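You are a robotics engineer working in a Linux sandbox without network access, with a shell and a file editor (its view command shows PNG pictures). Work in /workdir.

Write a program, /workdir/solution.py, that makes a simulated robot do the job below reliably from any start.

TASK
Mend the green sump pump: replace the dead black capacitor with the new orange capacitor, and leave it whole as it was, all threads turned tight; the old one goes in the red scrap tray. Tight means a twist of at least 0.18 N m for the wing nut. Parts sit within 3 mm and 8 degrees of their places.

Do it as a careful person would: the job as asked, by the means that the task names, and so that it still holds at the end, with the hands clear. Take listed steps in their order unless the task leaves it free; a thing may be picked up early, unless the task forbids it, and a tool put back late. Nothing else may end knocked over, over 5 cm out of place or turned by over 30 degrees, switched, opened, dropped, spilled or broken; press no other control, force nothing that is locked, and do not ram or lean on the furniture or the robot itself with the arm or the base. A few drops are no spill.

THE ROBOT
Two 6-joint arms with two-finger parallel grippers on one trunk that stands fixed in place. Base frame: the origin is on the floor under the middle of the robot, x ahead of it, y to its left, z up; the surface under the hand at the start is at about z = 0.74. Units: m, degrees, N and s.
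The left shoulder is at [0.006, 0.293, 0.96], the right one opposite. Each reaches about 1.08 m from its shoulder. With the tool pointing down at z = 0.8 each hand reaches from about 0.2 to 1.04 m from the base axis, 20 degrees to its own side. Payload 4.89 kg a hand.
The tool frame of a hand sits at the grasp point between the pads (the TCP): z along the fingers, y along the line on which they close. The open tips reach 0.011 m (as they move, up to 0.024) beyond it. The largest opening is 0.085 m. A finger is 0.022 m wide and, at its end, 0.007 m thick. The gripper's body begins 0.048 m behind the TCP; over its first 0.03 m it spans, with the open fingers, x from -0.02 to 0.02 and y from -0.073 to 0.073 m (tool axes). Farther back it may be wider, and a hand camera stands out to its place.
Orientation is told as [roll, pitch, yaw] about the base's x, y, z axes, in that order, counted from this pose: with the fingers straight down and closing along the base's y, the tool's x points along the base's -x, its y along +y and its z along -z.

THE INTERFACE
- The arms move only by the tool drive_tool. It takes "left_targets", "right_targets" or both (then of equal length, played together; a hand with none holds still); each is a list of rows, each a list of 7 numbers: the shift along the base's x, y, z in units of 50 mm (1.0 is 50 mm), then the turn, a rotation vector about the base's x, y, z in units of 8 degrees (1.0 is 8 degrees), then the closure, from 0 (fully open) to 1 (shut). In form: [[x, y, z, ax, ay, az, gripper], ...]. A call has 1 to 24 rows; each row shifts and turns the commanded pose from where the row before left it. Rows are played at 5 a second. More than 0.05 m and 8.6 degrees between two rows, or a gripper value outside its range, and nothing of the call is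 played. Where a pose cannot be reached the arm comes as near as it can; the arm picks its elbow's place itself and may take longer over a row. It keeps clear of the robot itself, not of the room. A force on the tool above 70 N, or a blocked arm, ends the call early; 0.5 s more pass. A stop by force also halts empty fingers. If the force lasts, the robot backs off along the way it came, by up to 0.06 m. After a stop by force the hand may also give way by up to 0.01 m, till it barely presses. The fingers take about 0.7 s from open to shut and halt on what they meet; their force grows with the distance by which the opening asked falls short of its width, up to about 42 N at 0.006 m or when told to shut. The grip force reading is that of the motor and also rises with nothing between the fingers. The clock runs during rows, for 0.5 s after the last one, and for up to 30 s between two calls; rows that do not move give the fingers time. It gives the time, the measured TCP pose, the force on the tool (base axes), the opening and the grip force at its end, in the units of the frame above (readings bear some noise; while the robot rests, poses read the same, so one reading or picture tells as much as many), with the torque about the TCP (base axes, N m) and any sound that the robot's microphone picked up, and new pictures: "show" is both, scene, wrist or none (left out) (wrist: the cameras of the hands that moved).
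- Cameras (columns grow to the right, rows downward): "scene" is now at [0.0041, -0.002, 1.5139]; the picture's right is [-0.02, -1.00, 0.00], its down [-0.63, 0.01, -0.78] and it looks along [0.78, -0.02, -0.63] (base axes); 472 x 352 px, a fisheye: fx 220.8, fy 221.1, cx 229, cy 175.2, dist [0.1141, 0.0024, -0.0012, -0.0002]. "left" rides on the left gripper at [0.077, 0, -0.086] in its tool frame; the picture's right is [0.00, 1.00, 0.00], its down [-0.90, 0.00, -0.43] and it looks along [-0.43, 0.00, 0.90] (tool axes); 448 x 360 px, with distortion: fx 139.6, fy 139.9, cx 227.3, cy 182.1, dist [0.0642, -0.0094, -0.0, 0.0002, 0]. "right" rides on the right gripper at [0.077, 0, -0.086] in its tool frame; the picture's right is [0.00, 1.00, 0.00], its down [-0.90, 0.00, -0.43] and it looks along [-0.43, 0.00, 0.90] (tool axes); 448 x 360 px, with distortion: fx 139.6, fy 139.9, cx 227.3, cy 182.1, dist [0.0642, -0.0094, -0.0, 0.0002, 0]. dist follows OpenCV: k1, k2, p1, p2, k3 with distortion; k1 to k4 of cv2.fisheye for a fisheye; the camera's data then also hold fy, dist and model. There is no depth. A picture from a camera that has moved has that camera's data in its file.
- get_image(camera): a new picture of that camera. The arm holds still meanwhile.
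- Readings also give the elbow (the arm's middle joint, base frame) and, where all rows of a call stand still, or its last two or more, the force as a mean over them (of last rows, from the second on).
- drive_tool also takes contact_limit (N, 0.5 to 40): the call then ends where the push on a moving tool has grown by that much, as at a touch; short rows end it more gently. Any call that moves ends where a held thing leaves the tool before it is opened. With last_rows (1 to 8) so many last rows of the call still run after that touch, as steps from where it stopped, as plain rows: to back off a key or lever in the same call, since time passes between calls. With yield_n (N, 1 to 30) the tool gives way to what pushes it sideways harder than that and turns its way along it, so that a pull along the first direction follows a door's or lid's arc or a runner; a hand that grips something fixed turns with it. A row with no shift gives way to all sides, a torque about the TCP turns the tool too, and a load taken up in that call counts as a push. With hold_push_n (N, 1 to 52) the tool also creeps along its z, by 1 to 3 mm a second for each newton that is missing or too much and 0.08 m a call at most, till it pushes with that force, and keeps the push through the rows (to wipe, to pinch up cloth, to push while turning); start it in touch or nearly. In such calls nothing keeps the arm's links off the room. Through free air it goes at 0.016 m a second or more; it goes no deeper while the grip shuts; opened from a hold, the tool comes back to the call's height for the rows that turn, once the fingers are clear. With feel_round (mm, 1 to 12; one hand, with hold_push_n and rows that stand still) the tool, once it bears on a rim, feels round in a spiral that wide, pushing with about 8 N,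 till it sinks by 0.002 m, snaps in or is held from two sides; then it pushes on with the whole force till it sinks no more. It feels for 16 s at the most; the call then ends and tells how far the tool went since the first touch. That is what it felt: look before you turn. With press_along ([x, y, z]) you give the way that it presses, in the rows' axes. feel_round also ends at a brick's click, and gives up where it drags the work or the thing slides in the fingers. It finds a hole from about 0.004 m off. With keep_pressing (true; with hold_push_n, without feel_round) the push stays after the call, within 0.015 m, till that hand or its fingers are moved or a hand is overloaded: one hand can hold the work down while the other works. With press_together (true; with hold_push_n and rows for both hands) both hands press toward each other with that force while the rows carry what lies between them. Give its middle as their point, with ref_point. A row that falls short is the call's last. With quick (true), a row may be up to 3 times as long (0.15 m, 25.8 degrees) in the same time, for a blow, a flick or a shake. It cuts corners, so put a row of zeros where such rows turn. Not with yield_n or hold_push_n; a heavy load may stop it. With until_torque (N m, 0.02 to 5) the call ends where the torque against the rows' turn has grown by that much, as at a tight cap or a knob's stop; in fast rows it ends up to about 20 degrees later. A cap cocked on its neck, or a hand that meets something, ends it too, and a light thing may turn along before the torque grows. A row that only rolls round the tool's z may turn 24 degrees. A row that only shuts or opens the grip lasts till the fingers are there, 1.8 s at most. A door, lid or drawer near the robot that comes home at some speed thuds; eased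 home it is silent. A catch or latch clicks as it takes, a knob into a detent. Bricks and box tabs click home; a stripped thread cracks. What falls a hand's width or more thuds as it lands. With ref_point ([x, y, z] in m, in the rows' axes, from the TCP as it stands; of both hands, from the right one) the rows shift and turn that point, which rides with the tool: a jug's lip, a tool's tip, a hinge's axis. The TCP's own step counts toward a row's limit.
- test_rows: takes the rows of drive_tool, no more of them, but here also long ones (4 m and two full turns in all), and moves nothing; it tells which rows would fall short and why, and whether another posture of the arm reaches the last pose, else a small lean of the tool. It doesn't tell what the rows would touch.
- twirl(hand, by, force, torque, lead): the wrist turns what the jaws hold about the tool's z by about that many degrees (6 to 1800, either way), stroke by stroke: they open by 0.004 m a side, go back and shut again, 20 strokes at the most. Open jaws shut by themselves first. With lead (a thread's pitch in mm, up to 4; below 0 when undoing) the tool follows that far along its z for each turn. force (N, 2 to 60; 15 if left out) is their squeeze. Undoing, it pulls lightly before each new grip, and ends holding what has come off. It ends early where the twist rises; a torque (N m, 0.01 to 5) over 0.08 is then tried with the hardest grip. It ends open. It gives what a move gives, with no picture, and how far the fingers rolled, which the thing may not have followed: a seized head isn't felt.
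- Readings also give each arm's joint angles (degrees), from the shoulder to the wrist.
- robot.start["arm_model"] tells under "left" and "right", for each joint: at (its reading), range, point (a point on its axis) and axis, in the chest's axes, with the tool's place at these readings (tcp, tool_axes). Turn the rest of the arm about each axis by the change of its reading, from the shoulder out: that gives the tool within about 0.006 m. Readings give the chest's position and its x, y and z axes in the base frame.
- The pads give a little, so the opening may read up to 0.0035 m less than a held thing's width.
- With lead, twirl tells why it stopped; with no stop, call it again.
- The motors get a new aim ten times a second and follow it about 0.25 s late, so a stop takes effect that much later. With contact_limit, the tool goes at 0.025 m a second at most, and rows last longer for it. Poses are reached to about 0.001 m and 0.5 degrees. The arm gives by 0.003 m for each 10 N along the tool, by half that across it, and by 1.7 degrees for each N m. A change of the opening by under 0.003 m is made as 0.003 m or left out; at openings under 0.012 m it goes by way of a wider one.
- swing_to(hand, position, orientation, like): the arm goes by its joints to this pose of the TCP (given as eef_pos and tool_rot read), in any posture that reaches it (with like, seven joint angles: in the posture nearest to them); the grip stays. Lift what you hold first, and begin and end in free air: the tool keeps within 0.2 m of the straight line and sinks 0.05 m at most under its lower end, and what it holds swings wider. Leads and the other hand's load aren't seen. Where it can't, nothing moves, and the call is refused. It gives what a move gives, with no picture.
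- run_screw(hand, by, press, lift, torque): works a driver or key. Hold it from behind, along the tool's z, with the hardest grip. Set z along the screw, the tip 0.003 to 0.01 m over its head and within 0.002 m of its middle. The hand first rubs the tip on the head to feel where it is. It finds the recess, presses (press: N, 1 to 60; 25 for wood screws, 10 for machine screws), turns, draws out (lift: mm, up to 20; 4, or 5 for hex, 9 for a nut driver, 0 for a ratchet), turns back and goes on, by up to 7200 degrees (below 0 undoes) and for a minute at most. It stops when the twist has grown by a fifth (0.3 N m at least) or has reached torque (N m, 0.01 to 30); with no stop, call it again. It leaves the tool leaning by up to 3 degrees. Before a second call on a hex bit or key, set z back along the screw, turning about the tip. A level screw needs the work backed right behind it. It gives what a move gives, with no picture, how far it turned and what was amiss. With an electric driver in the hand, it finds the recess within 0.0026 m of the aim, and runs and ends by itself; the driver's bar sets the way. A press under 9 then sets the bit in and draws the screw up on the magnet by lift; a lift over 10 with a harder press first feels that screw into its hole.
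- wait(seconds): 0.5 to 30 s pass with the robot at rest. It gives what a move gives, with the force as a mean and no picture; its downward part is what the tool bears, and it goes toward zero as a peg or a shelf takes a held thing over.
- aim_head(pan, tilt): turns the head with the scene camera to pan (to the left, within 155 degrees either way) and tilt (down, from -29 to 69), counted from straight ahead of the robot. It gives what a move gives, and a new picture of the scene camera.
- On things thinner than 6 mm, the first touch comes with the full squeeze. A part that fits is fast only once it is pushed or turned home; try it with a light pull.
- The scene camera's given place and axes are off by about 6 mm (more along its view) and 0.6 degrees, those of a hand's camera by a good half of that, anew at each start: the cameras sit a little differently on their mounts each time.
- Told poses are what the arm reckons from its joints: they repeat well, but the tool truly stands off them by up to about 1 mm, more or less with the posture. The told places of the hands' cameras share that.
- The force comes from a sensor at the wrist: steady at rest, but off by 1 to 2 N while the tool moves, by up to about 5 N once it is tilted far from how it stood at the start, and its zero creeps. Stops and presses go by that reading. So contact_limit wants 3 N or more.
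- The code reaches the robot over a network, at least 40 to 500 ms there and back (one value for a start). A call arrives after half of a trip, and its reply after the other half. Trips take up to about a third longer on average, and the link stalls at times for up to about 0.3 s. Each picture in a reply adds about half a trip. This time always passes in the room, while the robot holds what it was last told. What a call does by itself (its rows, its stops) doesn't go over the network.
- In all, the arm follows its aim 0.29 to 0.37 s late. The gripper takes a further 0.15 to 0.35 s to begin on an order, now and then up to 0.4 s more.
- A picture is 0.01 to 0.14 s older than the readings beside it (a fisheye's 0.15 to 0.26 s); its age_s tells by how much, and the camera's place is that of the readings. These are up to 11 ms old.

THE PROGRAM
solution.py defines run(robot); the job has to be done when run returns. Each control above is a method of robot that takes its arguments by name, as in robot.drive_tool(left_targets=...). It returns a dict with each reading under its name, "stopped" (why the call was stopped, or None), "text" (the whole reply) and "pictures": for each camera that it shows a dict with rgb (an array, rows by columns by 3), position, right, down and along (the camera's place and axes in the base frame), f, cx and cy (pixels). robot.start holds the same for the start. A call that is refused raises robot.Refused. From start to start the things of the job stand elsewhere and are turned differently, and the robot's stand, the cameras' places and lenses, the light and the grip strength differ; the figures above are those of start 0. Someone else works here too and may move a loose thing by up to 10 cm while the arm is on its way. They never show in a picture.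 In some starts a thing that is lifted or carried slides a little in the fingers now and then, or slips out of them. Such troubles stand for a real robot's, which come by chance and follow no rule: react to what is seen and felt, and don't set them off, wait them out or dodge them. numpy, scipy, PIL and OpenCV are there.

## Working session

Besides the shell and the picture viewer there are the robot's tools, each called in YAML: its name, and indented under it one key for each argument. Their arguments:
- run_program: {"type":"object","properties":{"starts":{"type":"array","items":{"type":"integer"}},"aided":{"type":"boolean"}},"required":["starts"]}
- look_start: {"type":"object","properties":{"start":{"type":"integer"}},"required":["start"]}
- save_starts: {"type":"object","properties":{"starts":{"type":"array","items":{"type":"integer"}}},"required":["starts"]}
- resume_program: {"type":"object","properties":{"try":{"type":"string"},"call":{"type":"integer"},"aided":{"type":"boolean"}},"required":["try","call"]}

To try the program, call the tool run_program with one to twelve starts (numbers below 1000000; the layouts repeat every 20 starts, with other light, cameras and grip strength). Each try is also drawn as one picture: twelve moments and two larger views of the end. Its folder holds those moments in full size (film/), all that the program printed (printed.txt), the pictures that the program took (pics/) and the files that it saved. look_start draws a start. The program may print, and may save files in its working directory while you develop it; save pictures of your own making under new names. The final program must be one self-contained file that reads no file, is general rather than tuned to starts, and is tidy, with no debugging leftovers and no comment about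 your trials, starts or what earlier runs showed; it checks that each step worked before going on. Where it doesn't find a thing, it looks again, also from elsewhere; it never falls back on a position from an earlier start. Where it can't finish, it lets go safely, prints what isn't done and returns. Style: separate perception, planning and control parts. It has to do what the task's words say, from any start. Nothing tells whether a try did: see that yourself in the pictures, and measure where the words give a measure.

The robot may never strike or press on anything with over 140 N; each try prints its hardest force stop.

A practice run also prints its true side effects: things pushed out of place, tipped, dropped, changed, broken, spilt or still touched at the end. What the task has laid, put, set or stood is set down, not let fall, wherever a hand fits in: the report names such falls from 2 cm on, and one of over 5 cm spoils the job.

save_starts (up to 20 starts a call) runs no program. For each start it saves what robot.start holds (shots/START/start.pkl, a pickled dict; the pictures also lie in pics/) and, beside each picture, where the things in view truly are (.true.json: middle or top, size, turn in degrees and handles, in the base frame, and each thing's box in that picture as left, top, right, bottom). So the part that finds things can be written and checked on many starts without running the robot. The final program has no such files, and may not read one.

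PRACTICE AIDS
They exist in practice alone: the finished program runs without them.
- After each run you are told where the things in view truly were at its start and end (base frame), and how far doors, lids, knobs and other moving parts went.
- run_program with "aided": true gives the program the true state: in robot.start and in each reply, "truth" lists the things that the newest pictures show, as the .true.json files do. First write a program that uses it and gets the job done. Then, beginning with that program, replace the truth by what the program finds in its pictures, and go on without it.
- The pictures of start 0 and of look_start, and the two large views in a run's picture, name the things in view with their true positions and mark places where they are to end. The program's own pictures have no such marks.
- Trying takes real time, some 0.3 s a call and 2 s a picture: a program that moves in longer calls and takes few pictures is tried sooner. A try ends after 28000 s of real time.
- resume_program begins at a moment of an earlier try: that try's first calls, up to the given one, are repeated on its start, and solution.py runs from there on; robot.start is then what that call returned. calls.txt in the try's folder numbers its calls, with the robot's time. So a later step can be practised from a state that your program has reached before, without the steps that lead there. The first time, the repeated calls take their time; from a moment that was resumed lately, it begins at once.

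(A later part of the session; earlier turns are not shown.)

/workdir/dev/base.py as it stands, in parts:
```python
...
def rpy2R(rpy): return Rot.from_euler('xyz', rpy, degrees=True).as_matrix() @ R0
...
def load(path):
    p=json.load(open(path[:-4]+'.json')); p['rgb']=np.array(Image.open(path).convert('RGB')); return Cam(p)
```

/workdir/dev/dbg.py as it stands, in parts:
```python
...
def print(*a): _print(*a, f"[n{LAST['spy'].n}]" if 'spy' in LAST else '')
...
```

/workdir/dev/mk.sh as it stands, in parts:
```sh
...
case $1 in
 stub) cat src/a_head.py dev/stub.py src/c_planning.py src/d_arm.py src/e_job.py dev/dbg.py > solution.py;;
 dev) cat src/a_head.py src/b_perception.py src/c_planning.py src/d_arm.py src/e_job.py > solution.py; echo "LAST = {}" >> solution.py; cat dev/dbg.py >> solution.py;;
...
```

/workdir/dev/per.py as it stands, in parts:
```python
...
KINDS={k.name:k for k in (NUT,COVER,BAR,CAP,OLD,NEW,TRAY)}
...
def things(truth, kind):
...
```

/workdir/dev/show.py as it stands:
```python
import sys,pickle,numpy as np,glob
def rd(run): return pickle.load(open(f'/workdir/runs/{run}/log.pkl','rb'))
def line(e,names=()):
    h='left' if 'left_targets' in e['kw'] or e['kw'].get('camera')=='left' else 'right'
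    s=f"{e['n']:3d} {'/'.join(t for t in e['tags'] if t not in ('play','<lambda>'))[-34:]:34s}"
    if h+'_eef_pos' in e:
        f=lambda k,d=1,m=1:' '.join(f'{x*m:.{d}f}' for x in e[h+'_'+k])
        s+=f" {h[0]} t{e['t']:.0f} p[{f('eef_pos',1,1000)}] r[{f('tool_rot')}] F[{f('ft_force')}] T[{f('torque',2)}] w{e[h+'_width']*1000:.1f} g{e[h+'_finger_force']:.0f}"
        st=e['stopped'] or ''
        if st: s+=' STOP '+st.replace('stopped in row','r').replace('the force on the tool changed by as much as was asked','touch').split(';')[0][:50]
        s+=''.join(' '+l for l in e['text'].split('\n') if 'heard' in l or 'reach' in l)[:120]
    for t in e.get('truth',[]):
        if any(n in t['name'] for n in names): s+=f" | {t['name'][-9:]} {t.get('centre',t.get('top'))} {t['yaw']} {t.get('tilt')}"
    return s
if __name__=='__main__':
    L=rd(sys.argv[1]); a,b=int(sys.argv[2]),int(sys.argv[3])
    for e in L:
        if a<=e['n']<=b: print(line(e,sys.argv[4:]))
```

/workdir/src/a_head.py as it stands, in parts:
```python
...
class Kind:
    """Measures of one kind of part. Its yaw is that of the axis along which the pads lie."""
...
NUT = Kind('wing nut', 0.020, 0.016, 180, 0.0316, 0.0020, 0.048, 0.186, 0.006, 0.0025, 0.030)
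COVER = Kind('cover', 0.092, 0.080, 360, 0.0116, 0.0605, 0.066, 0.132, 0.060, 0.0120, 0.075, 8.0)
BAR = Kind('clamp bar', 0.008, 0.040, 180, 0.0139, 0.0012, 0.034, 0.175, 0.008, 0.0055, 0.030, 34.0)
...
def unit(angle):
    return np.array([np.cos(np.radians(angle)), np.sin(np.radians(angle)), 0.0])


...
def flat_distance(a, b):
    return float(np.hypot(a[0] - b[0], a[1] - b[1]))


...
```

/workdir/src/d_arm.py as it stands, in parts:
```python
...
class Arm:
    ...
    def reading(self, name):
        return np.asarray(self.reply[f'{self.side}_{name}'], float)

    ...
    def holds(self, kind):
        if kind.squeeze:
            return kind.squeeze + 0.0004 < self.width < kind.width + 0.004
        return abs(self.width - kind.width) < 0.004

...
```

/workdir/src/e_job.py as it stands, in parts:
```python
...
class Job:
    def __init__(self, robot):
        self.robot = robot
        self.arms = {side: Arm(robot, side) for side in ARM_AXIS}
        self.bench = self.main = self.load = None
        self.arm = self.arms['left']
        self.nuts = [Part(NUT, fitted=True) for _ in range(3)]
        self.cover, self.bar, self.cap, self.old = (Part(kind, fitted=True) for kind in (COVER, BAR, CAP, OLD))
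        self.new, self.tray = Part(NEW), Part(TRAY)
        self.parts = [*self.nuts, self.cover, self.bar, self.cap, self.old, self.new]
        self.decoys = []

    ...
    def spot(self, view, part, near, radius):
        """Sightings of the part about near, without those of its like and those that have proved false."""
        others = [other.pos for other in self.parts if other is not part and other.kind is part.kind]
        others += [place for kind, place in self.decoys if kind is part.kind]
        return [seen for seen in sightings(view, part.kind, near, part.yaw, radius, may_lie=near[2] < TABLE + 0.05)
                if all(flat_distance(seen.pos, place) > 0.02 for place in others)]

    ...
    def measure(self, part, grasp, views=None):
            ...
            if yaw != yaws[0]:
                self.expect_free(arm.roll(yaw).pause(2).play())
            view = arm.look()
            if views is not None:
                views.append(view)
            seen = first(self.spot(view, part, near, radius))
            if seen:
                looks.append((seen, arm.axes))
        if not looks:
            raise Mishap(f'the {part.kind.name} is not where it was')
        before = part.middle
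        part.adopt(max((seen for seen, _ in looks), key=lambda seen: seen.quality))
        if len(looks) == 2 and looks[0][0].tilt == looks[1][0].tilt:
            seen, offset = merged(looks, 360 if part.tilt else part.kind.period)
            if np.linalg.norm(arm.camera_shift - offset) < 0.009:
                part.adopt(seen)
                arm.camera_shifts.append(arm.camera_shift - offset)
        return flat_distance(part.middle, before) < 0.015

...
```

run_program:
  starts: [40,41,42,45,52,59]
  aided: true

```text
start 40: the program ran to its end; ended at 715 s after 293 calls; force stops 0; side effects: none; picture: runs/022_start40/film.png
truly, at the start (base frame, m): new orange capacitor middle [0.747, -0.329, 0.767], turned -178.0 degrees; sump pump cover middle [0.857, -0.13, 0.918], turned -90.0 degrees; wing nut middle [0.913, -0.13, 0.93], turned -90.0 degrees; wing nut middle [0.811, -0.189, 0.93], turned -90.0 degrees; red scrap tray top [0.743, 0.103, 0.744], turned -55.0 degrees
truly, at the end (base frame, m): new orange capacitor middle [0.845, -0.129, 0.883], turned 103.0 degrees; sump pump cover middle [0.857, -0.13, 0.918], turned -90.0 degrees; wing nut middle [0.651, -0.206, 0.75], turned -71.0 degrees; wing nut middle [0.665, -0.029, 0.75], turned -49.0 degrees; dead black capacitor middle [0.742, 0.103, 0.771], turned -75.0 degrees; red scrap tray top [0.743, 0.103, 0.744], turned -55.0 degrees
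Trouble: the wing nut left the fingers. [n43]
Trouble: the cover is not in the pump. [n247]
Stopped: the cover was not found. Not done: fit the cover; fit and tighten wing nut 1; fit and tighten wing nut 2; fit and tighten wing nut 3; check that the dead capacitor is in the tray. [n290]
calls 293 t 714.9 cpu 13.9 [n293]

start 41: the program ran to its end; ended at 809 s after 292 calls; force stops 0; side effects: none; picture: runs/022_start41/film.png
truly, at the start (base frame, m): new orange capacitor middle [0.725, -0.151, 0.767], turned 35.0 degrees; sump pump cover middle [0.807, 0.02, 0.918], turned -90.0 degrees; wing nut middle [0.761, 0.079, 0.93], turned -90.0 degrees; wing nut middle [0.761, -0.039, 0.93], turned -90.0 degrees; red scrap tray top [0.796, 0.273, 0.744], turned -68.0 degrees
truly, at the end (base frame, m): sump pump cover middle [0.807, 0.019, 0.918], turned -90.0 degrees; wing nut middle [0.616, 0.12, 0.75], turned 72.0 degrees; wing nut middle [0.676, 0.191, 0.75], turned 65.0 degrees; wing nut middle [0.585, 0.04, 0.75], turned -47.0 degrees; dead black capacitor middle [0.795, 0.273, 0.771], turned -45.0 degrees; red scrap tray top [0.796, 0.273, 0.744], turned -68.0 degrees
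Trouble: the fingers did not close on the cushion cap. [n195]
Trouble: the cover is not in the pump. [n264]
Stopped: no way was found to move the cover. Not done: fit the cover; fit and tighten wing nut 1; fit and tighten wing nut 2; fit and tighten wing nut 3; check that the dead capacitor is in the tray. [n289]
calls 292 t 808.4 cpu 13.4 [n292]

start 42: the program ran to its end; ended at 1028 s after 410 calls; force stops 0; side effects: none; picture: runs/022_start42/film.png
truly, at the start (base frame, m): new orange capacitor middle [0.813, 0.031, 0.767], turned 0.0 degrees; sump pump cover middle [0.707, 0.02, 0.918], turned -90.0 degrees; wing nut middle [0.763, 0.02, 0.93], turned -90.0 degrees; wing nut middle [0.661, 0.079, 0.93], turned -90.0 degrees; wing nut middle [0.661, -0.039, 0.93], turned -90.0 degrees; red scrap tray top [0.638, 0.235, 0.744], turned -75.0 degrees; casing tube middle [0.705, 0.43, 0.809], turned -90.0 degrees; red scrap tray middle [0.638, 0.235, 0.755], turned -75.0 degrees
truly, at the end (base frame, m): sump pump cover middle [0.708, 0.02, 0.918], turned -90.0 degrees; wing nut middle [0.661, 0.079, 0.93], turned -3.0 degrees; dead black capacitor middle [0.637, 0.237, 0.771], turned -90.0 degrees; red scrap tray top [0.638, 0.235, 0.744], turned -75.0 degrees
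Trouble: the fingers did not close on the cushion cap. [n206]
Trouble: the fingers did not close on the cushion cap. [n227]
The pump is mended. [n407]
calls 410 t 1028.3 cpu 11.0 [n410]

start 45: the program ran to its end; ended at 723 s after 290 calls; force stops 0; side effects: none; picture: runs/022_start45/film.png
truly, at the start (base frame, m): new orange capacitor middle [0.728, -0.149, 0.767], turned 16.0 degrees; sump pump cover middle [0.607, 0.02, 0.918], turned -90.0 degrees; wing nut middle [0.663, 0.02, 0.93], turned -90.0 degrees; wing nut middle [0.561, 0.079, 0.93], turned -90.0 degrees; wing nut middle [0.561, -0.039, 0.93], turned -90.0 degrees; red scrap tray top [0.689, 0.204, 0.744], turned -125.0 degrees; casing tube middle [0.605, 0.43, 0.809], turned -90.0 degrees; green sump pump middle [0.604, 0.008, 0.836], turned -90.0 degrees
truly, at the end (base frame, m): sump pump cover middle [0.607, 0.021, 0.918], turned -90.0 degrees; wing nut middle [0.446, 0.16, 0.75], turned 70.0 degrees; wing nut middle [0.396, 0.07, 0.75], turned 50.0 degrees; wing nut middle [0.516, 0.21, 0.75], turned -6.0 degrees; dead black capacitor middle [0.688, 0.202, 0.771], turned -150.0 degrees; red scrap tray top [0.689, 0.204, 0.744], turned -125.0 degrees
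Trouble: the cover is not in the pump. [n254]
Stopped: the cover was not found. Not done: fit the cover; fit and tighten wing nut 1; fit and tighten wing nut 2; fit and tighten wing nut 3; check that the dead capacitor is in the tray. [n287]
calls 290 t 722.8 cpu 10.9 [n290]

start 52: the program ran to its end; ended at 1135 s after 447 calls; force stops 0; side effects: none; picture: runs/022_start52/film.png
truly, at the start (base frame, m): new orange capacitor middle [0.864, -0.07, 0.767], turned 19.0 degrees; sump pump cover middle [0.707, -0.08, 0.918], turned -90.0 degrees; wing nut middle [0.661, -0.021, 0.93], turned -90.0 degrees; wing nut middle [0.661, -0.139, 0.93], turned -90.0 degrees; red scrap tray top [0.61, 0.089, 0.744], turned -89.0 degrees
truly, at the end (base frame, m): sump pump cover middle [0.707, -0.08, 0.918], turned -90.0 degrees; dead black capacitor middle [0.612, 0.09, 0.771], turned -105.0 degrees; red scrap tray top [0.61, 0.089, 0.744], turned -89.0 degrees
Trouble: the fingers did not close on the cushion cap. [n185]
Trouble: the cushion cap left the fingers. [n200]
Trouble: the fingers did not close on the cushion cap. [n213]
Trouble: the cushion cap left the fingers. [n232]
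Trouble: the fingers did not close on the cushion cap. [n246]
Trouble: the fingers did not close on the cushion cap. [n259]
The pump is mended. [n444]
calls 447 t 1135.1 cpu 9.7 [n447]

start 59: the program ran to its end; ended at 747 s after 281 calls; force stops 0; side effects: none; picture: runs/022_start59/film.png
truly, at the start (base frame, m): new orange capacitor middle [0.492, -0.009, 0.767], turned 99.0 degrees; sump pump cover middle [0.607, -0.08, 0.918], turned -90.0 degrees; wing nut middle [0.663, -0.08, 0.93], turned -90.0 degrees; wing nut middle [0.561, -0.021, 0.93], turned -90.0 degrees; wing nut middle [0.561, -0.139, 0.93], turned -90.0 degrees; red scrap tray top [0.517, 0.131, 0.744], turned -87.0 degrees; casing tube middle [0.605, 0.33, 0.809], turned -90.0 degrees; green sump pump middle [0.603, -0.092, 0.836], turned -90.0 degrees; leaflet middle [0.803, -0.38, 0.873], turned -92.0 degrees; red scrap tray middle [0.517, 0.131, 0.755], turned -87.0 degrees
truly, at the end (base frame, m): new orange capacitor middle [0.596, -0.079, 0.883], turned 55.0 degrees; sump pump cover middle [0.608, -0.079, 0.918], turned -90.0 degrees; wing nut middle [0.422, -0.189, 0.75], turned -69.0 degrees; wing nut middle [0.386, -0.109, 0.75], turned 58.0 degrees; wing nut middle [0.496, -0.261, 0.75], turned -44.0 degrees; dead black capacitor middle [0.518, 0.131, 0.771], turned -105.0 degrees; red scrap tray top [0.517, 0.131, 0.744], turned -87.0 degrees; casing tube middle [0.605, 0.33, 0.809], turned -90.0 degrees
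Trouble: the wing nut left the fingers. [n43]
Trouble: the cover is not in the pump. [n239]
Stopped: the cover was not found. Not done: fit the cover; fit and tighten wing nut 1; fit and tighten wing nut 2; fit and tighten wing nut 3; check that the dead capacitor is in the tray. [n278]
calls 281 t 747.1 cpu 12.5 [n281]
```

```bash
cd /workdir; python3 dev/show.py 022_start40 244 247 cover | cut -c1-220; python3 dev/show.py 022_start40 39 46 nut| cut -c1-260;  python3 dev/show.py 022_start59 40 43 nut| cut -c1-260; python3 dev/show.py 022_start52 184 185; python3 dev/show.py 022_start52 197 200; python3 - <<'E'
import sys; sys.path.insert(0,'dev')
from show import *
import glob,os
for d in sorted(glob.glob('runs/022*')):
    L=rd(os.path.basename(d)); out=[]; o2=[]
    for e in L:
        h='left' if 'left_targets' in e['kw'] else 'right'
        if e['part'] and e['part'][0]=='cushion cap' and h+'_width' in e and 0.03<e[h+'_width']<0.042: out.append(f"{e[h+'_width']*1000:.1f}/{e[h+'_finger_force']:.1f}")
        if 'feel_in' in e['tags'] and 'lower' in e['tags'] and (e['stopped'] or e['part'][0]!='cover'):
            o2.append(f"{e['part'][0][:2]}{(e[h+'_eef_pos'][2]+ (__import__('base').rpy2R(e[h+'_tool_rot'])@e['load'][1])[2]-0.74)*1000:.1f}{'' if e['stopped'] else 'N'}")
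        if 'touch_top' in e['tags'] and 'lower' in e['tags']: o2.append(f"T{(e[h+'_eef_pos'][2]-0.764)*1000:.1f}{'' if e['stopped'] else 'N'}")
    print(d[-2:],' '.join(out)[:260]); print('   ',' '.join(o2)[:250])
E
```

```text
244 persist/refit/release              r t614 p[844.6 -130.7 968.7] r[-0.1 0.0 -90.0] F[-0.3 -0.3 0.0] T[0.02 -0.04 0.01] w65.6 g0 | ump cover [0.857, -0.13, 0.918] -90.0 0
245 persist/refit/release/rise         r t616 p[844.5 -130.3 1019.6] r[-0.1 0.0 -90.0] F[0.3 0.1 -0.6] T[-0.04 0.05 -0.01] w65.6 g0 | ump cover [0.857, -0.13, 0.918] -90.0 0
246 persist/refit/press_home/touch_top r t618 p[844.4 -130.2 1019.6] r[-0.1 0.0 -90.0] F[0.0 -0.1 -0.7] T[0.01 0.01 -0.01] w0.0 g30 | ump cover [0.857, -0.13, 0.918] -90.0 0
247 t/refit/press_home/touch_top/lower r t622 p[844.3 -129.2 985.0] r[-0.1 0.0 -90.0] F[-0.1 -0.3 0.3] T[0.03 -0.03 0.00] w0.0 g30 STOP r 18 (right hand): touch | ump cover [0.857, -0.13, 0.918] -90.0 0
 39 persist/remove/unscrew/grip        r t106 p[909.8 -130.0 951.4] r[-0.1 -6.2 20.3] F[0.0 -0.4 1.3] T[-0.02 -0.03 0.00] w31.9 g40 | wing nut [0.913, -0.13, 0.936] -65.0 0 | wing nut [0.811, -0.071, 0.93] -90.0 0 | wing nut [0.811, -0.189, 0.93] -90.0 0
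 40 persist/remove/unscrew             r t108 p[909.9 -130.0 960.7] r[-0.1 -6.2 20.3] F[-0.7 -0.4 0.1] T[0.06 -0.11 0.00] w31.9 g40 | wing nut [0.913, -0.13, 0.945] -65.0 0 | wing nut [0.811, -0.071, 0.93] -90.0 0 | wing nut [0.811, -0.189, 0.93] -90.0 0
 41 persist/remove/unscrew/lift        r t110 p[910.0 -130.0 990.4] r[-0.1 -6.2 20.3] F[-0.3 -0.4 -0.1] T[0.05 -0.06 -0.01] w31.9 g40 | wing nut [0.913, -0.13, 0.975] -65.0 0 | wing nut [0.811, -0.071, 0.93] -90.0 0 | wing nut [0.811, -0.189, 0.93] -90.0 0
 42 ve/put_aside/set_down/carry/travel r t116 p[652.5 -210.4 813.2] r[0.0 -5.9 20.3] F[-0.3 0.5 0.8] T[-0.09 -0.04 -0.01] w31.9 g0 | wing nut [0.652, -0.211, 0.789] -68.0 6 | wing nut [0.811, -0.071, 0.93] -90.0 0 | wing nut [0.811, -0.189, 0.93] -90.0 0
 43 ve/put_aside/set_down/carry/travel r t116 p[652.7 -210.5 804.0] r[0.0 -5.9 20.3] F[-0.2 -0.2 1.0] T[0.03 -0.02 -0.02] w0.0 g32 STOP r 1 (right hand): the held thing left the tool | wing nut [0.651, -0.206, 0.75] -71.0 0 | wing nut [0.811, -0.071, 0.93] -90
 44 persist/recover/free_hand          r t118 p[652.5 -210.5 803.7] r[0.0 -5.9 20.3] F[-0.1 -0.1 0.9] T[0.01 -0.01 -0.01] w40.0 g0 | wing nut [0.651, -0.206, 0.75] -71.0 0 | wing nut [0.811, -0.071, 0.93] -90.0 0 | wing nut [0.811, -0.189, 0.93] -90.0 0
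 45 persist/recover/free_hand/rise     r t120 p[652.7 -210.6 844.0] r[0.0 -5.9 20.3] F[-0.3 -0.2 0.3] T[0.03 -0.06 0.00] w40.0 g0 | wing nut [0.651, -0.206, 0.75] -71.0 0 | wing nut [0.811, -0.071, 0.93] -90.0 0 | wing nut [0.811, -0.189, 0.93] -90.0 0
 46 persist/recover/search/travel      r t123 p[632.3 -210.4 1049.8] r[0.3 0.1 -0.1] F[0.1 0.1 -0.1] T[-0.04 0.01 -0.01] w84.7 g0 | wing nut [0.651, -0.206, 0.75] -71.0 0 | wing nut [0.811, -0.071, 0.93] -90.0 0 | wing nut [0.811, -0.189, 0.93] -90.0 0
 40 persist/remove/unscrew             r t118 p[663.4 -79.8 961.1] r[0.2 -0.1 19.9] F[-0.2 0.4 -0.7] T[-0.05 -0.05 -0.01] w31.7 g30 | wing nut [0.663, -0.08, 0.945] -69.0 0 | wing nut [0.561, -0.021, 0.93] -90.0 0 | wing nut [0.561, -0.139, 0.93] -90.0 0
 41 persist/remove/unscrew/lift        r t121 p[663.1 -79.8 990.7] r[0.2 0.0 19.9] F[-0.3 0.6 -0.3] T[-0.08 -0.03 -0.02] w31.7 g30 | wing nut [0.663, -0.08, 0.975] -69.0 0 | wing nut [0.561, -0.021, 0.93] -90.0 0 | wing nut [0.561, -0.139, 0.93] -90.0 0
 42 ve/put_aside/set_down/carry/travel r t127 p[415.3 -179.9 813.3] r[0.2 -0.1 19.9] F[-0.1 0.7 0.9] T[-0.10 -0.02 0.01] w31.7 g0 | wing nut [0.419, -0.184, 0.758] -71.0 29 | wing nut [0.561, -0.021, 0.93] -90.0 0 | wing nut [0.561, -0.139, 0.93] -90.0 0
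 43 ve/put_aside/set_down/carry/travel r t127 p[415.5 -180.0 808.4] r[0.2 0.0 19.9] F[0.3 0.9 0.2] T[-0.13 0.04 -0.01] w0.0 g16 STOP r 1 (right hand): the held thing left the tool | wing nut [0.422, -0.189, 0.75] -69.0 0 | wing nut [0.561, -0.021, 0.93] -90.0 
184 ersist/refit/fetch/take/grip/lower r t506 p[479.0 -310.5 764.0] r[0.0 -0.2 89.8] F[0.8 0.4 0.6] T[-0.07 0.11 0.02] w60.0 g0
185 persist/refit/fetch/take/grip      r t508 p[478.9 -310.5 764.1] r[0.0 -0.2 89.8] F[0.9 0.7 0.6] T[-0.12 0.12 0.02] w36.0 g3
197 ersist/refit/fetch/take/grip/lower r t530 p[479.1 -310.2 763.6] r[0.1 -0.1 89.6] F[0.1 -0.2 0.1] T[0.02 0.01 0.02] w60.4 g0
198 persist/refit/fetch/take/grip      r t532 p[479.1 -310.2 764.0] r[0.0 -0.2 90.1] F[-0.7 -0.1 1.4] T[0.01 -0.09 0.02] w36.4 g2
199 persist/refit/load_sag/look       
200 persist/refit/lift                 r t535 p[478.6 -310.0 794.1] r[0.0 -0.1 90.1] F[0.3 0.5 -0.5] T[-0.09 0.02 0.00] w36.0 g3
40 34.1/0.0 39.2/10.6 39.2/10.1 39.2/10.2 39.2/10.3 39.2/10.6 36.7/2.2 36.7/2.1 36.7/1.9 36.7/2.0 38.7/8.1
    ne117.5 T170.7 cu164.1 T174.6 cl178.7 T185.6 co144.2 T221.0 T226.5N T221.2N
41 34.1/0.1 38.9/8.3 38.9/8.3 38.9/7.5 38.9/7.9 38.9/7.7 35.5/2.9 36.7/1.7 36.7/1.5 36.7/1.0 36.7/1.3 38.9/6.5
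    ne115.9 T170.6 cu161.6 T174.8 cl176.9 T184.5 co131.9 T221.3 T226.5N T221.2N
42 33.7/0.0 38.9/11.4 38.9/11.7 38.9/11.7 38.9/11.7 38.9/11.7 35.6/3.6 36.0/3.2 36.7/2.3 36.7/2.3 36.7/2.0 36.7/1.4 38.9/12.9
    ne116.1 T171.1 cu162.4 T175.1 cl176.7 T184.7 co132.4 T221.6 wi186.2 wi186.1 wi186.2
45 33.8/0.2 38.8/10.2 38.8/9.8 38.8/9.9 38.8/9.9 36.9/1.9 36.9/2.0 36.9/2.5 38.8/8.9
    ne124.7 T170.4 cu161.7 T174.4 cl176.6 T184.2 co131.7 T220.8 T226.2N T220.5
52 34.0/0.1 38.8/14.6 38.8/14.5 38.8/14.3 38.8/14.6 38.8/14.8 36.0/2.8 36.4/2.1 36.0/2.8 35.6/3.0 36.4/1.7 36.4/1.8 36.4/2.7 36.4/2.2 38.0/6.7 38.8/11.8 38.8/12.4 38.8/12.1 38.8/12.2 35.2/3.3 36.0/2.6 36.4/2.8 36.4/1.8 36.4/1.9 36.4/1.6 38.8/12.5
    ne115.8 T170.8 cu164.0 cu162.2 T175.0 cl176.8 T184.8 co132.1 T221.6 wi186.2 wi186.1 wi186.0
59 34.0/0.0 39.2/9.0 39.2/8.8 39.2/9.3 39.2/8.9 39.2/8.7 36.7/1.9 36.7/1.9 36.7/1.5 36.7/1.4 38.9/9.9
    ne129.2 ne129.9 ne116.0 T170.8 cu163.5 T174.8 cl177.5 T184.6 co188.3 co132.1 T221.1 T226.3N T221.1
```

```bash
cd /workdir; cat > dev/acc.py <<'E'
import sys; sys.path.insert(0,'/workdir/dev')
from per import *
import glob,os
for d in sorted(glob.glob('/workdir/runs/'+sys.argv[1])):
    L=pickle.load(open(d+'/log.pkl','rb')); out=[]; prev=None; C=None
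    for e in L:
        T=things(e.get('truth',[]),COVER)
        if C is None and T: C=T[0][0]
        if not e['part']: prev=e; continue
        kind=KINDS[e['part'][0]]; T=things(e.get('truth',[]),kind)
        if T and e['tags'][-3:]==['grip','lower','play'] and not e['part'][3]:
            t=min(T,key=lambda t:flat_distance(t[0],e['part'][1])); x=(e['part'][1]-t[0])*1000
            out.append(f"{kind.name[:3]}({x[0]:.1f},{x[1]:.1f})")
        if T and 'feel_in' in e['tags'] and 'feel_in' not in prev['tags']:
            h='left' if 'left_targets' in e['kw'] else 'right'
            T=things(prev['truth'],kind) or T; t=min(T,key=lambda t:flat_distance(t[0],e[h+'_eef_pos']))
            homes=[C+0.068*unit(120*k) for k in range(3)] if kind is NUT else [C]
            x=(t[0]-min(homes,key=lambda q:flat_distance(q,t[0])))*1000
            out.append(f">({x[0]:.0f},{x[1]:.0f})")
        prev=e
    print(d.split('/')[-1],' '.join(out))
E
python3 dev/acc.py '022*'; python3 - <<'E'
import pickle
L=pickle.load(open('/workdir/runs/022_start59/log.pkl','rb'))
for e in L:
    if e['n'] in (42,43): print([r[-1] for r in e['kw']['right_targets']], e['text'][:200].replace('\n',' | '))
E
python3 dev/slides.py '022*' | cut -c1-150; python3 dev/show.py 022_start45 1 400 orange | grep -A3 -B1 'feel_in.*orange\|feel_in.*capacitor' | head -6 | cut -c1-250
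```

```text
022_start40 new(-1.1,1.4) >(0,1) cus(-1.2,1.0) >(0,0) cla(-1.9,2.2) >(-1,0) cov(-1.0,1.5) >(1,0)
022_start41 new(0.2,1.2) >(0,0) cus(-0.0,0.3) cus(-0.1,0.3) >(0,0) cla(-0.4,1.2) >(0,-1) cov(-0.4,1.5) >(1,0)
022_start42 new(0.5,0.3) >(0,0) cus(0.5,-0.4) cus(-0.3,-0.3) cus(0.0,-0.1) >(0,0) cla(-0.0,0.6) >(1,-1) cov(0.1,0.1) >(1,1) win(0.1,0.1) >(0,0) win(0.4,-0.7) >(0,0) win(0.5,-0.4) >(0,-0)
022_start45 new(-0.3,-0.2) >(0,2) cus(0.1,0.5) >(0,0) cla(-0.4,0.2) >(0,0) cov(-0.1,-0.3) >(0,1)
022_start52 new(0.5,0.9) >(0,1) cus(-0.1,-0.4) cus(-0.1,-0.1) cus(-0.4,-0.2) cus(-0.1,-0.0) >(0,1) cus(-0.1,0.5) cus(-0.2,0.4) cus(0.1,0.6) >(0,1) cla(0.4,1.0) >(0,-1) cov(-0.7,0.3) >(0,-1) win(0.3,0.2) >(-1,0) win(-0.3,0.6) >(0,0) win(0.4,0.6) >(0,-0)
022_start59 new(0.3,0.1) >(1,0) cus(0.3,0.0) >(1,-1) cla(0.7,0.9) >(1,-1) cov(0.5,0.2) >(1,1)
[1.0, 1.0, 1.0, 1.0, 1.0, 1.0, 1.0, 1.0, 1.0, 1.0, 1.0, 1.0, 1.0, 1.0, 1.0, 1.0, 1.0, 1.0, 1.0, 1.0, 1.0, 1.0, 1.0, 1.0] t: 126.6 | left_eef_pos: [0.36, 0.3098, 1.1699] | left_tool_rot: [0.0, 0.0, 0.0] | left_ft_force: [0.6, -0.1, 0.1] | left_torque: [0.01, 0.08, 0.0] | left_width: 0.0851 | left_finger_force: 0.0 | left_joint angles:
[1.0, 1.0] t: 127.3 | left_eef_pos: [0.3602, 0.3098, 1.1698] | left_tool_rot: [0.0, 0.0, 0.0] | left_ft_force: [0.4, -0.1, -0.2] | left_torque: [0.02, 0.05, -0.01] | left_width: 0.0851 | left_finger_force: 0.1 | left_joint an
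022_start40 42 t116 remove/put_aside/set_down/carry/travel wing nut [4.4 0.7 8.1] tilt 0 6 w 0.0319 g 0.4 z 0.813 
022_start40 43 t116 remove/put_aside/set_down/carry/travel wing nut [ 2.4  5.2 29.7] tilt 6 0 w 0.0 g 31.8 z 0.804 d pose is now the measured one
022_start40 119 t344 remove/park/set_down/carry/travel cover [-1.  -2.1  0.9] tilt 0 0 w 0.0117 g 39.5 z 0.908 
022_start40 239 t603 refit/carry/travel cover [0.2 2.3 0.6] tilt 0 0 w 0.0117 g 40.6 z 1.032 
022_start45 180 t494 refit/carry/travel new capacitor [-0.7  0.9  4.2] tilt 0 0 w 0.0293 g 36.9 z 0.941 
022_start59 42 t127 remove/put_aside/set_down/carry/travel wing nut [-2.5 -5.2 39.2] tilt 0 29 w 0.0317 g 0.1 z 0.813 
022_start59 43 t127 remove/put_aside/set_down/carry/travel wing nut [-1.1 -5.6  3.1] tilt 29 0 w 0.0 g 16.3 z 0.808 d pose is now the measured one
022_start59 119 t371 remove/park/set_down/carry/travel cover [-0.9 -1.   5.7] tilt 0 1 w 0.0115 g 30.7 z 0.907 
022_start59 193 t548 refit/feel_in/lower cushion cap [ 0.6  0.2 -0.2] tilt 0 10 w 0.0389 g 9.9 z 0.927 , as far along as the tool got
181 persist/refit/load_sag/look        | capacitor [0.595, 0.022, 0.916] 102.0 0
182 persist/refit/feel_in/lower        l t498 p[595.2 20.3 913.8] r[0.0 0.3 90.3] F[0.1 -0.5 -0.5] T[-0.07 0.02 0.00] w29.3 g37 STOP r 15 (left hand): touch | capacitor [0.595, 0.021, 0.888] 102.0 0
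183 persist/refit/release              l t499 p[595.3 21.0 913.8] r[0.0 -0.1 90.3] F[0.3 0.7 0.1] T[-0.10 0.04 0.02] w50.5 g0 | capacitor [0.595, 0.02, 0.883] 102.0 0
184 persist/refit/release/rise         l t501 p[595.3 21.2 963.2] r[0.0 -0.1 90.3] F[0.5 0.7 -0.3] T[-0.12 0.05 -0.01] w50.5 g0 | capacitor [0.595, 0.02, 0.883] 102.0 0
185 persist/refit/press_home/touch_top l t503 p[595.3 21.2 963.2] r[0.0 -0.1 90.3] F[0.1 0.6 -0.3] T[-0.10 0.01 -0.01] w0.0 g30 | capacitor [0.595, 0.02, 0.883] 102.0 0
--
```

```bash
cd /workdir; python3 - <<'E'
import re
s=open('src/a_head.py').read()
s=s.replace("Kind('cover', 0.092,","Kind('cover', 0.0893,")
open('src/a_head.py','w').write(s)
s=open('src/d_arm.py').read()
s=s.replace("return kind.squeeze + 0.0004 < self.width < kind.width + 0.004","return self.width < kind.width + 0.004 and self.reading('finger_force') > 0.6")
open('src/d_arm.py','w').write(s)
s=open('src/e_job.py').read()
s=s.replace("self.decoys = []","self.misses = []")
s=s.replace('''        """Sightings of the part about near, without those of its like and those that have proved false."""
        others = [other.pos for other in self.parts if other is not part and other.kind is part.kind]
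        others += [place for kind, place in self.decoys if kind is part.kind]
''','''        """Sightings of the part about near, but not where its like stand or where close looks failed twice."""
        others = [other.pos for other in self.parts if other is not part and other.kind is part.kind]
        misses = [place for missed, place in self.misses if missed is part and not part.fitted]
        others += [one for one, other in permutations(misses, 2) if flat_distance(one, other) < 0.02]
''')
s=s.replace('''        if not looks:
''','''        if not looks:
            self.misses.append((part, part.pos))
''')
open('src/e_job.py','w').write(s)
E
dev/mk.sh dev
```

```text
built
```

run_program:
  starts: [60,43,44,65,46,47,48,49,50,51,53,79]
  aided: true

```text
start 60: the program ran to its end; ended at 1254 s after 653 calls; force stops 0; side effects: none; picture: runs/023_start60/film.png
truly, at the start (base frame, m): new orange capacitor middle [0.747, -0.329, 0.767], turned -178.0 degrees; sump pump cover middle [0.857, -0.13, 0.918], turned -90.0 degrees; wing nut middle [0.913, -0.13, 0.93], turned -90.0 degrees; wing nut middle [0.811, -0.071, 0.93], turned -90.0 degrees; red scrap tray top [0.743, 0.103, 0.744], turned -55.0 degrees
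truly, at the end (base frame, m): new orange capacitor middle [0.845, -0.13, 0.883], turned 121.0 degrees; red cushion cap middle [0.842, -0.126, 0.917], turned 11.0 degrees; sump pump cover middle [0.875, -0.349, 0.786], turned 0.0 degrees; clamp bar middle [0.656, -0.03, 0.744], turned -90.0 degrees; wing nut middle [0.655, -0.21, 0.75], turned -64.0 degrees; wing nut middle [0.635, -0.119, 0.75], turned 50.0 degrees; wing nut middle [0.685, -0.291, 0.75], turned -106.0 degrees; dead black capacitor middle [0.744, 0.103, 0.771], turned -75.0 degrees; red scrap tray top [0.743, 0.103, 0.744], turned -55.0 degrees
Trouble: the cushion cap left the fingers. [n141]
Trouble: the clamp bar did not go in. [n289]
Trouble: the clamp bar did not go in. [n350]
Trouble: the clamp bar did not go in. [n415]
Trouble: the clamp bar did not go in. [n476]
Trouble: the clamp bar did not go in. [n534]
Trouble: the clamp bar did not go in. [n587]
Trouble: the clamp bar did not go in. [n642]
Stopped: the trouble keeps coming back. Not done: fit the clamp bar; fit the cover; fit and tighten wing nut 1; fit and tighten wing nut 2; fit and tighten wing nut 3; check that the dead capacitor is in the tray. [n642]
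calls 653 t 1253.7 cpu 9.4 [n653]

start 43: the program ran to its end; ended at 943 s after 350 calls; force stops 0; side effects: none; picture: runs/023_start43/film.png
truly, at the start (base frame, m): new orange capacitor middle [0.782, 0.01, 0.767], turned 137.0 degrees; sump pump cover middle [0.657, -0.08, 0.918], turned -90.0 degrees; wing nut middle [0.713, -0.08, 0.93], turned -90.0 degrees; wing nut middle [0.611, -0.021, 0.93], turned -90.0 degrees; wing nut middle [0.611, -0.139, 0.93], turned -90.0 degrees; red scrap tray top [0.513, 0.118, 0.744], turned -59.0 degrees; green sump pump middle [0.653, -0.092, 0.836], turned -90.0 degrees; casing tube middle [0.655, 0.33, 0.809], turned -90.0 degrees
truly, at the end (base frame, m): sump pump cover middle [0.657, -0.08, 0.918], turned -90.0 degrees; wing nut middle [0.611, -0.021, 0.93], turned 10.0 degrees; dead black capacitor middle [0.512, 0.116, 0.771], turned -75.0 degrees; red scrap tray top [0.513, 0.118, 0.744], turned -59.0 degrees
The pump is mended. [n347]
calls 350 t 942.6 cpu 8.0 [n350]

start 44: the program ran to its end; ended at 963 s after 362 calls; force stops 0; side effects: none; picture: runs/023_start44/film.png
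truly, at the start (base frame, m): new orange capacitor middle [0.647, -0.112, 0.767], turned -179.0 degrees; sump pump cover middle [0.757, -0.03, 0.918], turned -90.0 degrees; wing nut middle [0.813, -0.03, 0.93], turned -90.0 degrees; wing nut middle [0.711, 0.029, 0.93], turned -90.0 degrees; wing nut middle [0.711, -0.089, 0.93], turned -90.0 degrees; red scrap tray top [0.664, 0.167, 0.744], turned -106.0 degrees
truly, at the end (base frame, m): sump pump cover middle [0.757, -0.031, 0.918], turned -90.0 degrees; wing nut middle [0.711, 0.029, 0.93], turned 23.0 degrees; dead black capacitor middle [0.665, 0.168, 0.771], turned -90.0 degrees; red scrap tray top [0.664, 0.167, 0.744], turned -106.0 degrees
The pump is mended. [n359]
calls 362 t 963.1 cpu 9.1 [n362]

start 65: the program ran to its end; ended at 988 s after 374 calls; force stops 0; side effects: none; picture: runs/023_start65/film.png
truly, at the start (base frame, m): new orange capacitor middle [0.728, -0.149, 0.767], turned 16.0 degrees; sump pump cover middle [0.607, 0.02, 0.918], turned -90.0 degrees; wing nut middle [0.663, 0.02, 0.93], turned -90.0 degrees; wing nut middle [0.561, 0.079, 0.93], turned -90.0 degrees; wing nut middle [0.561, -0.039, 0.93], turned -90.0 degrees; red scrap tray top [0.689, 0.204, 0.744], turned -125.0 degrees; casing tube middle [0.605, 0.43, 0.809], turned -90.0 degrees
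truly, at the end (base frame, m): sump pump cover middle [0.606, 0.02, 0.918], turned -90.0 degrees; wing nut middle [0.663, 0.02, 0.93], turned 24.0 degrees; wing nut middle [0.561, 0.079, 0.93], turned 7.0 degrees; wing nut middle [0.561, -0.039, 0.93], turned -36.0 degrees; dead black capacitor middle [0.689, 0.205, 0.771], turned -150.0 degrees; red scrap tray top [0.689, 0.204, 0.744], turned -125.0 degrees
The pump is mended. [n371]
calls 374 t 987.8 cpu 8.2 [n374]

start 46: the program ran to its end; ended at 1098 s after 365 calls; force stops 0; side effects: none; picture: runs/023_start46/film.png
truly, at the start (base frame, m): new orange capacitor middle [0.809, 0.051, 0.767], turned -111.0 degrees; sump pump cover middle [0.657, 0.02, 0.918], turned -90.0 degrees; wing nut middle [0.713, 0.02, 0.93], turned -90.0 degrees; wing nut middle [0.611, 0.079, 0.93], turned -90.0 degrees; wing nut middle [0.611, -0.039, 0.93], turned -90.0 degrees; red scrap tray top [0.598, 0.235, 0.744], turned -77.0 degrees
truly, at the end (base frame, m): sump pump cover middle [0.656, 0.02, 0.918], turned -90.0 degrees; wing nut middle [0.611, 0.079, 0.93], turned 9.0 degrees; wing nut middle [0.611, -0.039, 0.93], turned -93.0 degrees; dead black capacitor middle [0.598, 0.234, 0.771], turned -60.0 degrees; red scrap tray top [0.598, 0.235, 0.744], turned -77.0 degrees
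The pump is mended. [n362]
calls 365 t 1097.7 cpu 8.9 [n365]

start 47: the program ran to its end; ended at 1046 s after 366 calls; force stops 0; side effects: none; picture: runs/023_start47/film.png
truly, at the start (base frame, m): new orange capacitor middle [0.884, -0.227, 0.767], turned 110.0 degrees; sump pump cover middle [0.807, -0.08, 0.918], turned -90.0 degrees; wing nut middle [0.863, -0.08, 0.93], turned -90.0 degrees; wing nut middle [0.761, -0.139, 0.93], turned -90.0 degrees; red scrap tray top [0.752, 0.126, 0.744], turned -125.0 degrees
truly, at the end (base frame, m): sump pump cover middle [0.808, -0.079, 0.918], turned -90.0 degrees; dead black capacitor middle [0.751, 0.125, 0.771], turned -150.0 degrees; red scrap tray top [0.752, 0.126, 0.744], turned -125.0 degrees
The pump is mended. [n363]
calls 366 t 1045.9 cpu 8.5 [n366]

start 48: the program ran to its end; ended at 562 s after 222 calls; force stops 0; side effects: bore casing tipped; bore casing was pushed out of place; picture: runs/023_start48/film.png
truly, at the start (base frame, m): new orange capacitor middle [0.618, -0.145, 0.767], turned 6.0 degrees; sump pump cover middle [0.757, -0.03, 0.918], turned -90.0 degrees; wing nut middle [0.813, -0.03, 0.93], turned -90.0 degrees; wing nut middle [0.711, 0.029, 0.93], turned -90.0 degrees; wing nut middle [0.711, -0.089, 0.93], turned -90.0 degrees; red scrap tray top [0.627, 0.201, 0.744], turned -95.0 degrees
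truly, at the end (base frame, m): new orange capacitor middle [0.617, -0.146, 0.767], turned 6.0 degrees; red cushion cap middle [0.575, 0.06, 0.746], turned -90.0 degrees; sump pump cover middle [0.517, -0.23, 0.786], turned -90.0 degrees; clamp bar middle [0.756, -0.22, 0.744], turned -165.0 degrees; wing nut middle [0.548, -0.095, 0.75], turned -81.0 degrees; wing nut middle [0.535, -0.01, 0.75], turned -37.0 degrees; dead black capacitor middle [0.688, -0.103, 0.755], turned -177.0 degrees; red scrap tray top [0.627, 0.201, 0.744], turned -95.0 degrees
Trouble: the wing nut left the fingers. [n41]
Trouble: the dead capacitor left the fingers. [n152]
Trouble: the fingers met something above the dead capacitor. [n166]
Trouble: the fingers met something above the dead capacitor. [n177]
Trouble: the dead capacitor is not where it was. [n185]
Trouble: the fingers met something above the dead capacitor. [n200]
Trouble: the fingers met something above the dead capacitor. [n211]
Trouble: the dead capacitor is not where it was. [n219]
Stopped: the trouble keeps coming back. Not done: put the dead capacitor in the tray; fit the new capacitor; fit the cushion cap; fit the clamp bar; fit the cover; fit and tighten wing nut 1; fit and tighten wing nut 2; fit and tighten wing nut 3; check that the dead capacitor is in the tray. [n219]
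calls 222 t 562.4 cpu 11.6 [n222]

start 49: the program ran to its end; ended at 966 s after 366 calls; force stops 0; side effects: none; picture: runs/023_start49/film.png
truly, at the start (base frame, m): new orange capacitor middle [0.595, -0.087, 0.767], turned 150.0 degrees; sump pump cover middle [0.757, 0.02, 0.918], turned -90.0 degrees; wing nut middle [0.813, 0.02, 0.93], turned -90.0 degrees; wing nut middle [0.711, 0.079, 0.93], turned -90.0 degrees; wing nut middle [0.711, -0.039, 0.93], turned -90.0 degrees; red scrap tray top [0.808, 0.201, 0.744], turned -85.0 degrees
truly, at the end (base frame, m): sump pump cover middle [0.757, 0.02, 0.918], turned -90.0 degrees; dead black capacitor middle [0.808, 0.201, 0.771], turned -60.0 degrees; red scrap tray top [0.808, 0.201, 0.744], turned -85.0 degrees
The pump is mended. [n363]
calls 366 t 966.1 cpu 8.2 [n366]

start 50: the program ran to its end; ended at 1037 s after 357 calls; force stops 0; side effects: none; picture: runs/023_start50/film.png
truly, at the start (base frame, m): new orange capacitor middle [0.832, -0.022, 0.767], turned 156.0 degrees; sump pump cover middle [0.657, -0.03, 0.918], turned -90.0 degrees; wing nut middle [0.713, -0.03, 0.93], turned -90.0 degrees; wing nut middle [0.611, 0.029, 0.93], turned -90.0 degrees; wing nut middle [0.611, -0.089, 0.93], turned -90.0 degrees; red scrap tray top [0.686, 0.174, 0.744], turned -66.0 degrees; casing tube middle [0.655, 0.38, 0.809], turned -90.0 degrees
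truly, at the end (base frame, m): sump pump cover middle [0.657, -0.029, 0.918], turned -90.0 degrees; wing nut middle [0.611, 0.029, 0.93], turned 22.0 degrees; wing nut middle [0.611, -0.089, 0.93], turned -90.0 degrees; dead black capacitor middle [0.686, 0.174, 0.771], turned -45.0 degrees; red scrap tray top [0.686, 0.174, 0.744], turned -66.0 degrees
The pump is mended. [n354]
calls 357 t 1037.2 cpu 7.9 [n357]

start 51: the program ran to its end; ended at 996 s after 364 calls; force stops 0; side effects: none; picture: runs/023_start51/film.png
truly, at the start (base frame, m): new orange capacitor middle [0.739, -0.133, 0.767], turned -141.0 degrees; sump pump cover middle [0.657, 0.02, 0.918], turned -90.0 degrees; wing nut middle [0.713, 0.02, 0.93], turned -90.0 degrees; wing nut middle [0.611, 0.079, 0.93], turned -90.0 degrees; wing nut middle [0.611, -0.039, 0.93], turned -90.0 degrees; red scrap tray top [0.732, 0.256, 0.744], turned -119.0 degrees
truly, at the end (base frame, m): sump pump cover middle [0.657, 0.02, 0.918], turned -90.0 degrees; wing nut middle [0.611, 0.079, 0.93], turned 2.0 degrees; wing nut middle [0.611, -0.039, 0.93], turned -81.0 degrees; dead black capacitor middle [0.733, 0.256, 0.771], turned -135.0 degrees; red scrap tray top [0.732, 0.256, 0.744], turned -119.0 degrees
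The pump is mended. [n361]
calls 364 t 995.4 cpu 8.7 [n364]

start 53: the program ran to its end; ended at 997 s after 392 calls; force stops 0; side effects: none; picture: runs/023_start53/film.png
truly, at the start (base frame, m): new orange capacitor middle [0.828, -0.053, 0.767], turned 32.0 degrees; sump pump cover middle [0.707, -0.13, 0.918], turned -90.0 degrees; wing nut middle [0.763, -0.13, 0.93], turned -90.0 degrees; wing nut middle [0.661, -0.071, 0.93], turned -90.0 degrees; wing nut middle [0.661, -0.189, 0.93], turned -90.0 degrees; red scrap tray top [0.593, 0.101, 0.744], turned -110.0 degrees
truly, at the end (base frame, m): sump pump cover middle [0.708, -0.13, 0.918], turned -90.0 degrees; dead black capacitor middle [0.594, 0.103, 0.771], turned -90.0 degrees; red scrap tray top [0.593, 0.101, 0.744], turned -110.0 degrees
Trouble: the cushion cap did not go home. [n199]
The pump is mended. [n389]
calls 392 t 997.1 cpu 8.9 [n392]

start 79: the program ran to its end; ended at 1079 s after 391 calls; force stops 0; side effects: none; picture: runs/023_start79/film.png
truly, at the start (base frame, m): new orange capacitor middle [0.492, -0.009, 0.767], turned 99.0 degrees; sump pump cover middle [0.607, -0.08, 0.918], turned -90.0 degrees; wing nut middle [0.663, -0.08, 0.93], turned -90.0 degrees; wing nut middle [0.561, -0.021, 0.93], turned -90.0 degrees; wing nut middle [0.561, -0.139, 0.93], turned -90.0 degrees; red scrap tray top [0.517, 0.131, 0.744], turned -87.0 degrees; casing tube middle [0.605, 0.33, 0.809], turned -90.0 degrees; red scrap tray middle [0.517, 0.131, 0.755], turned -87.0 degrees; green sump pump middle [0.603, -0.092, 0.836], turned -90.0 degrees
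truly, at the end (base frame, m): sump pump cover middle [0.607, -0.081, 0.918], turned -90.0 degrees; wing nut middle [0.561, -0.021, 0.93], turned 21.0 degrees; wing nut middle [0.561, -0.139, 0.93], turned -71.0 degrees; dead black capacitor middle [0.518, 0.13, 0.771], turned -105.0 degrees; red scrap tray top [0.517, 0.131, 0.744], turned -87.0 degrees; casing tube middle [0.605, 0.33, 0.809], turned -90.0 degrees
Trouble: the wing nut left the fingers. [n324]
The pump is mended. [n388]
calls 391 t 1078.6 cpu 10.6 [n391]
```

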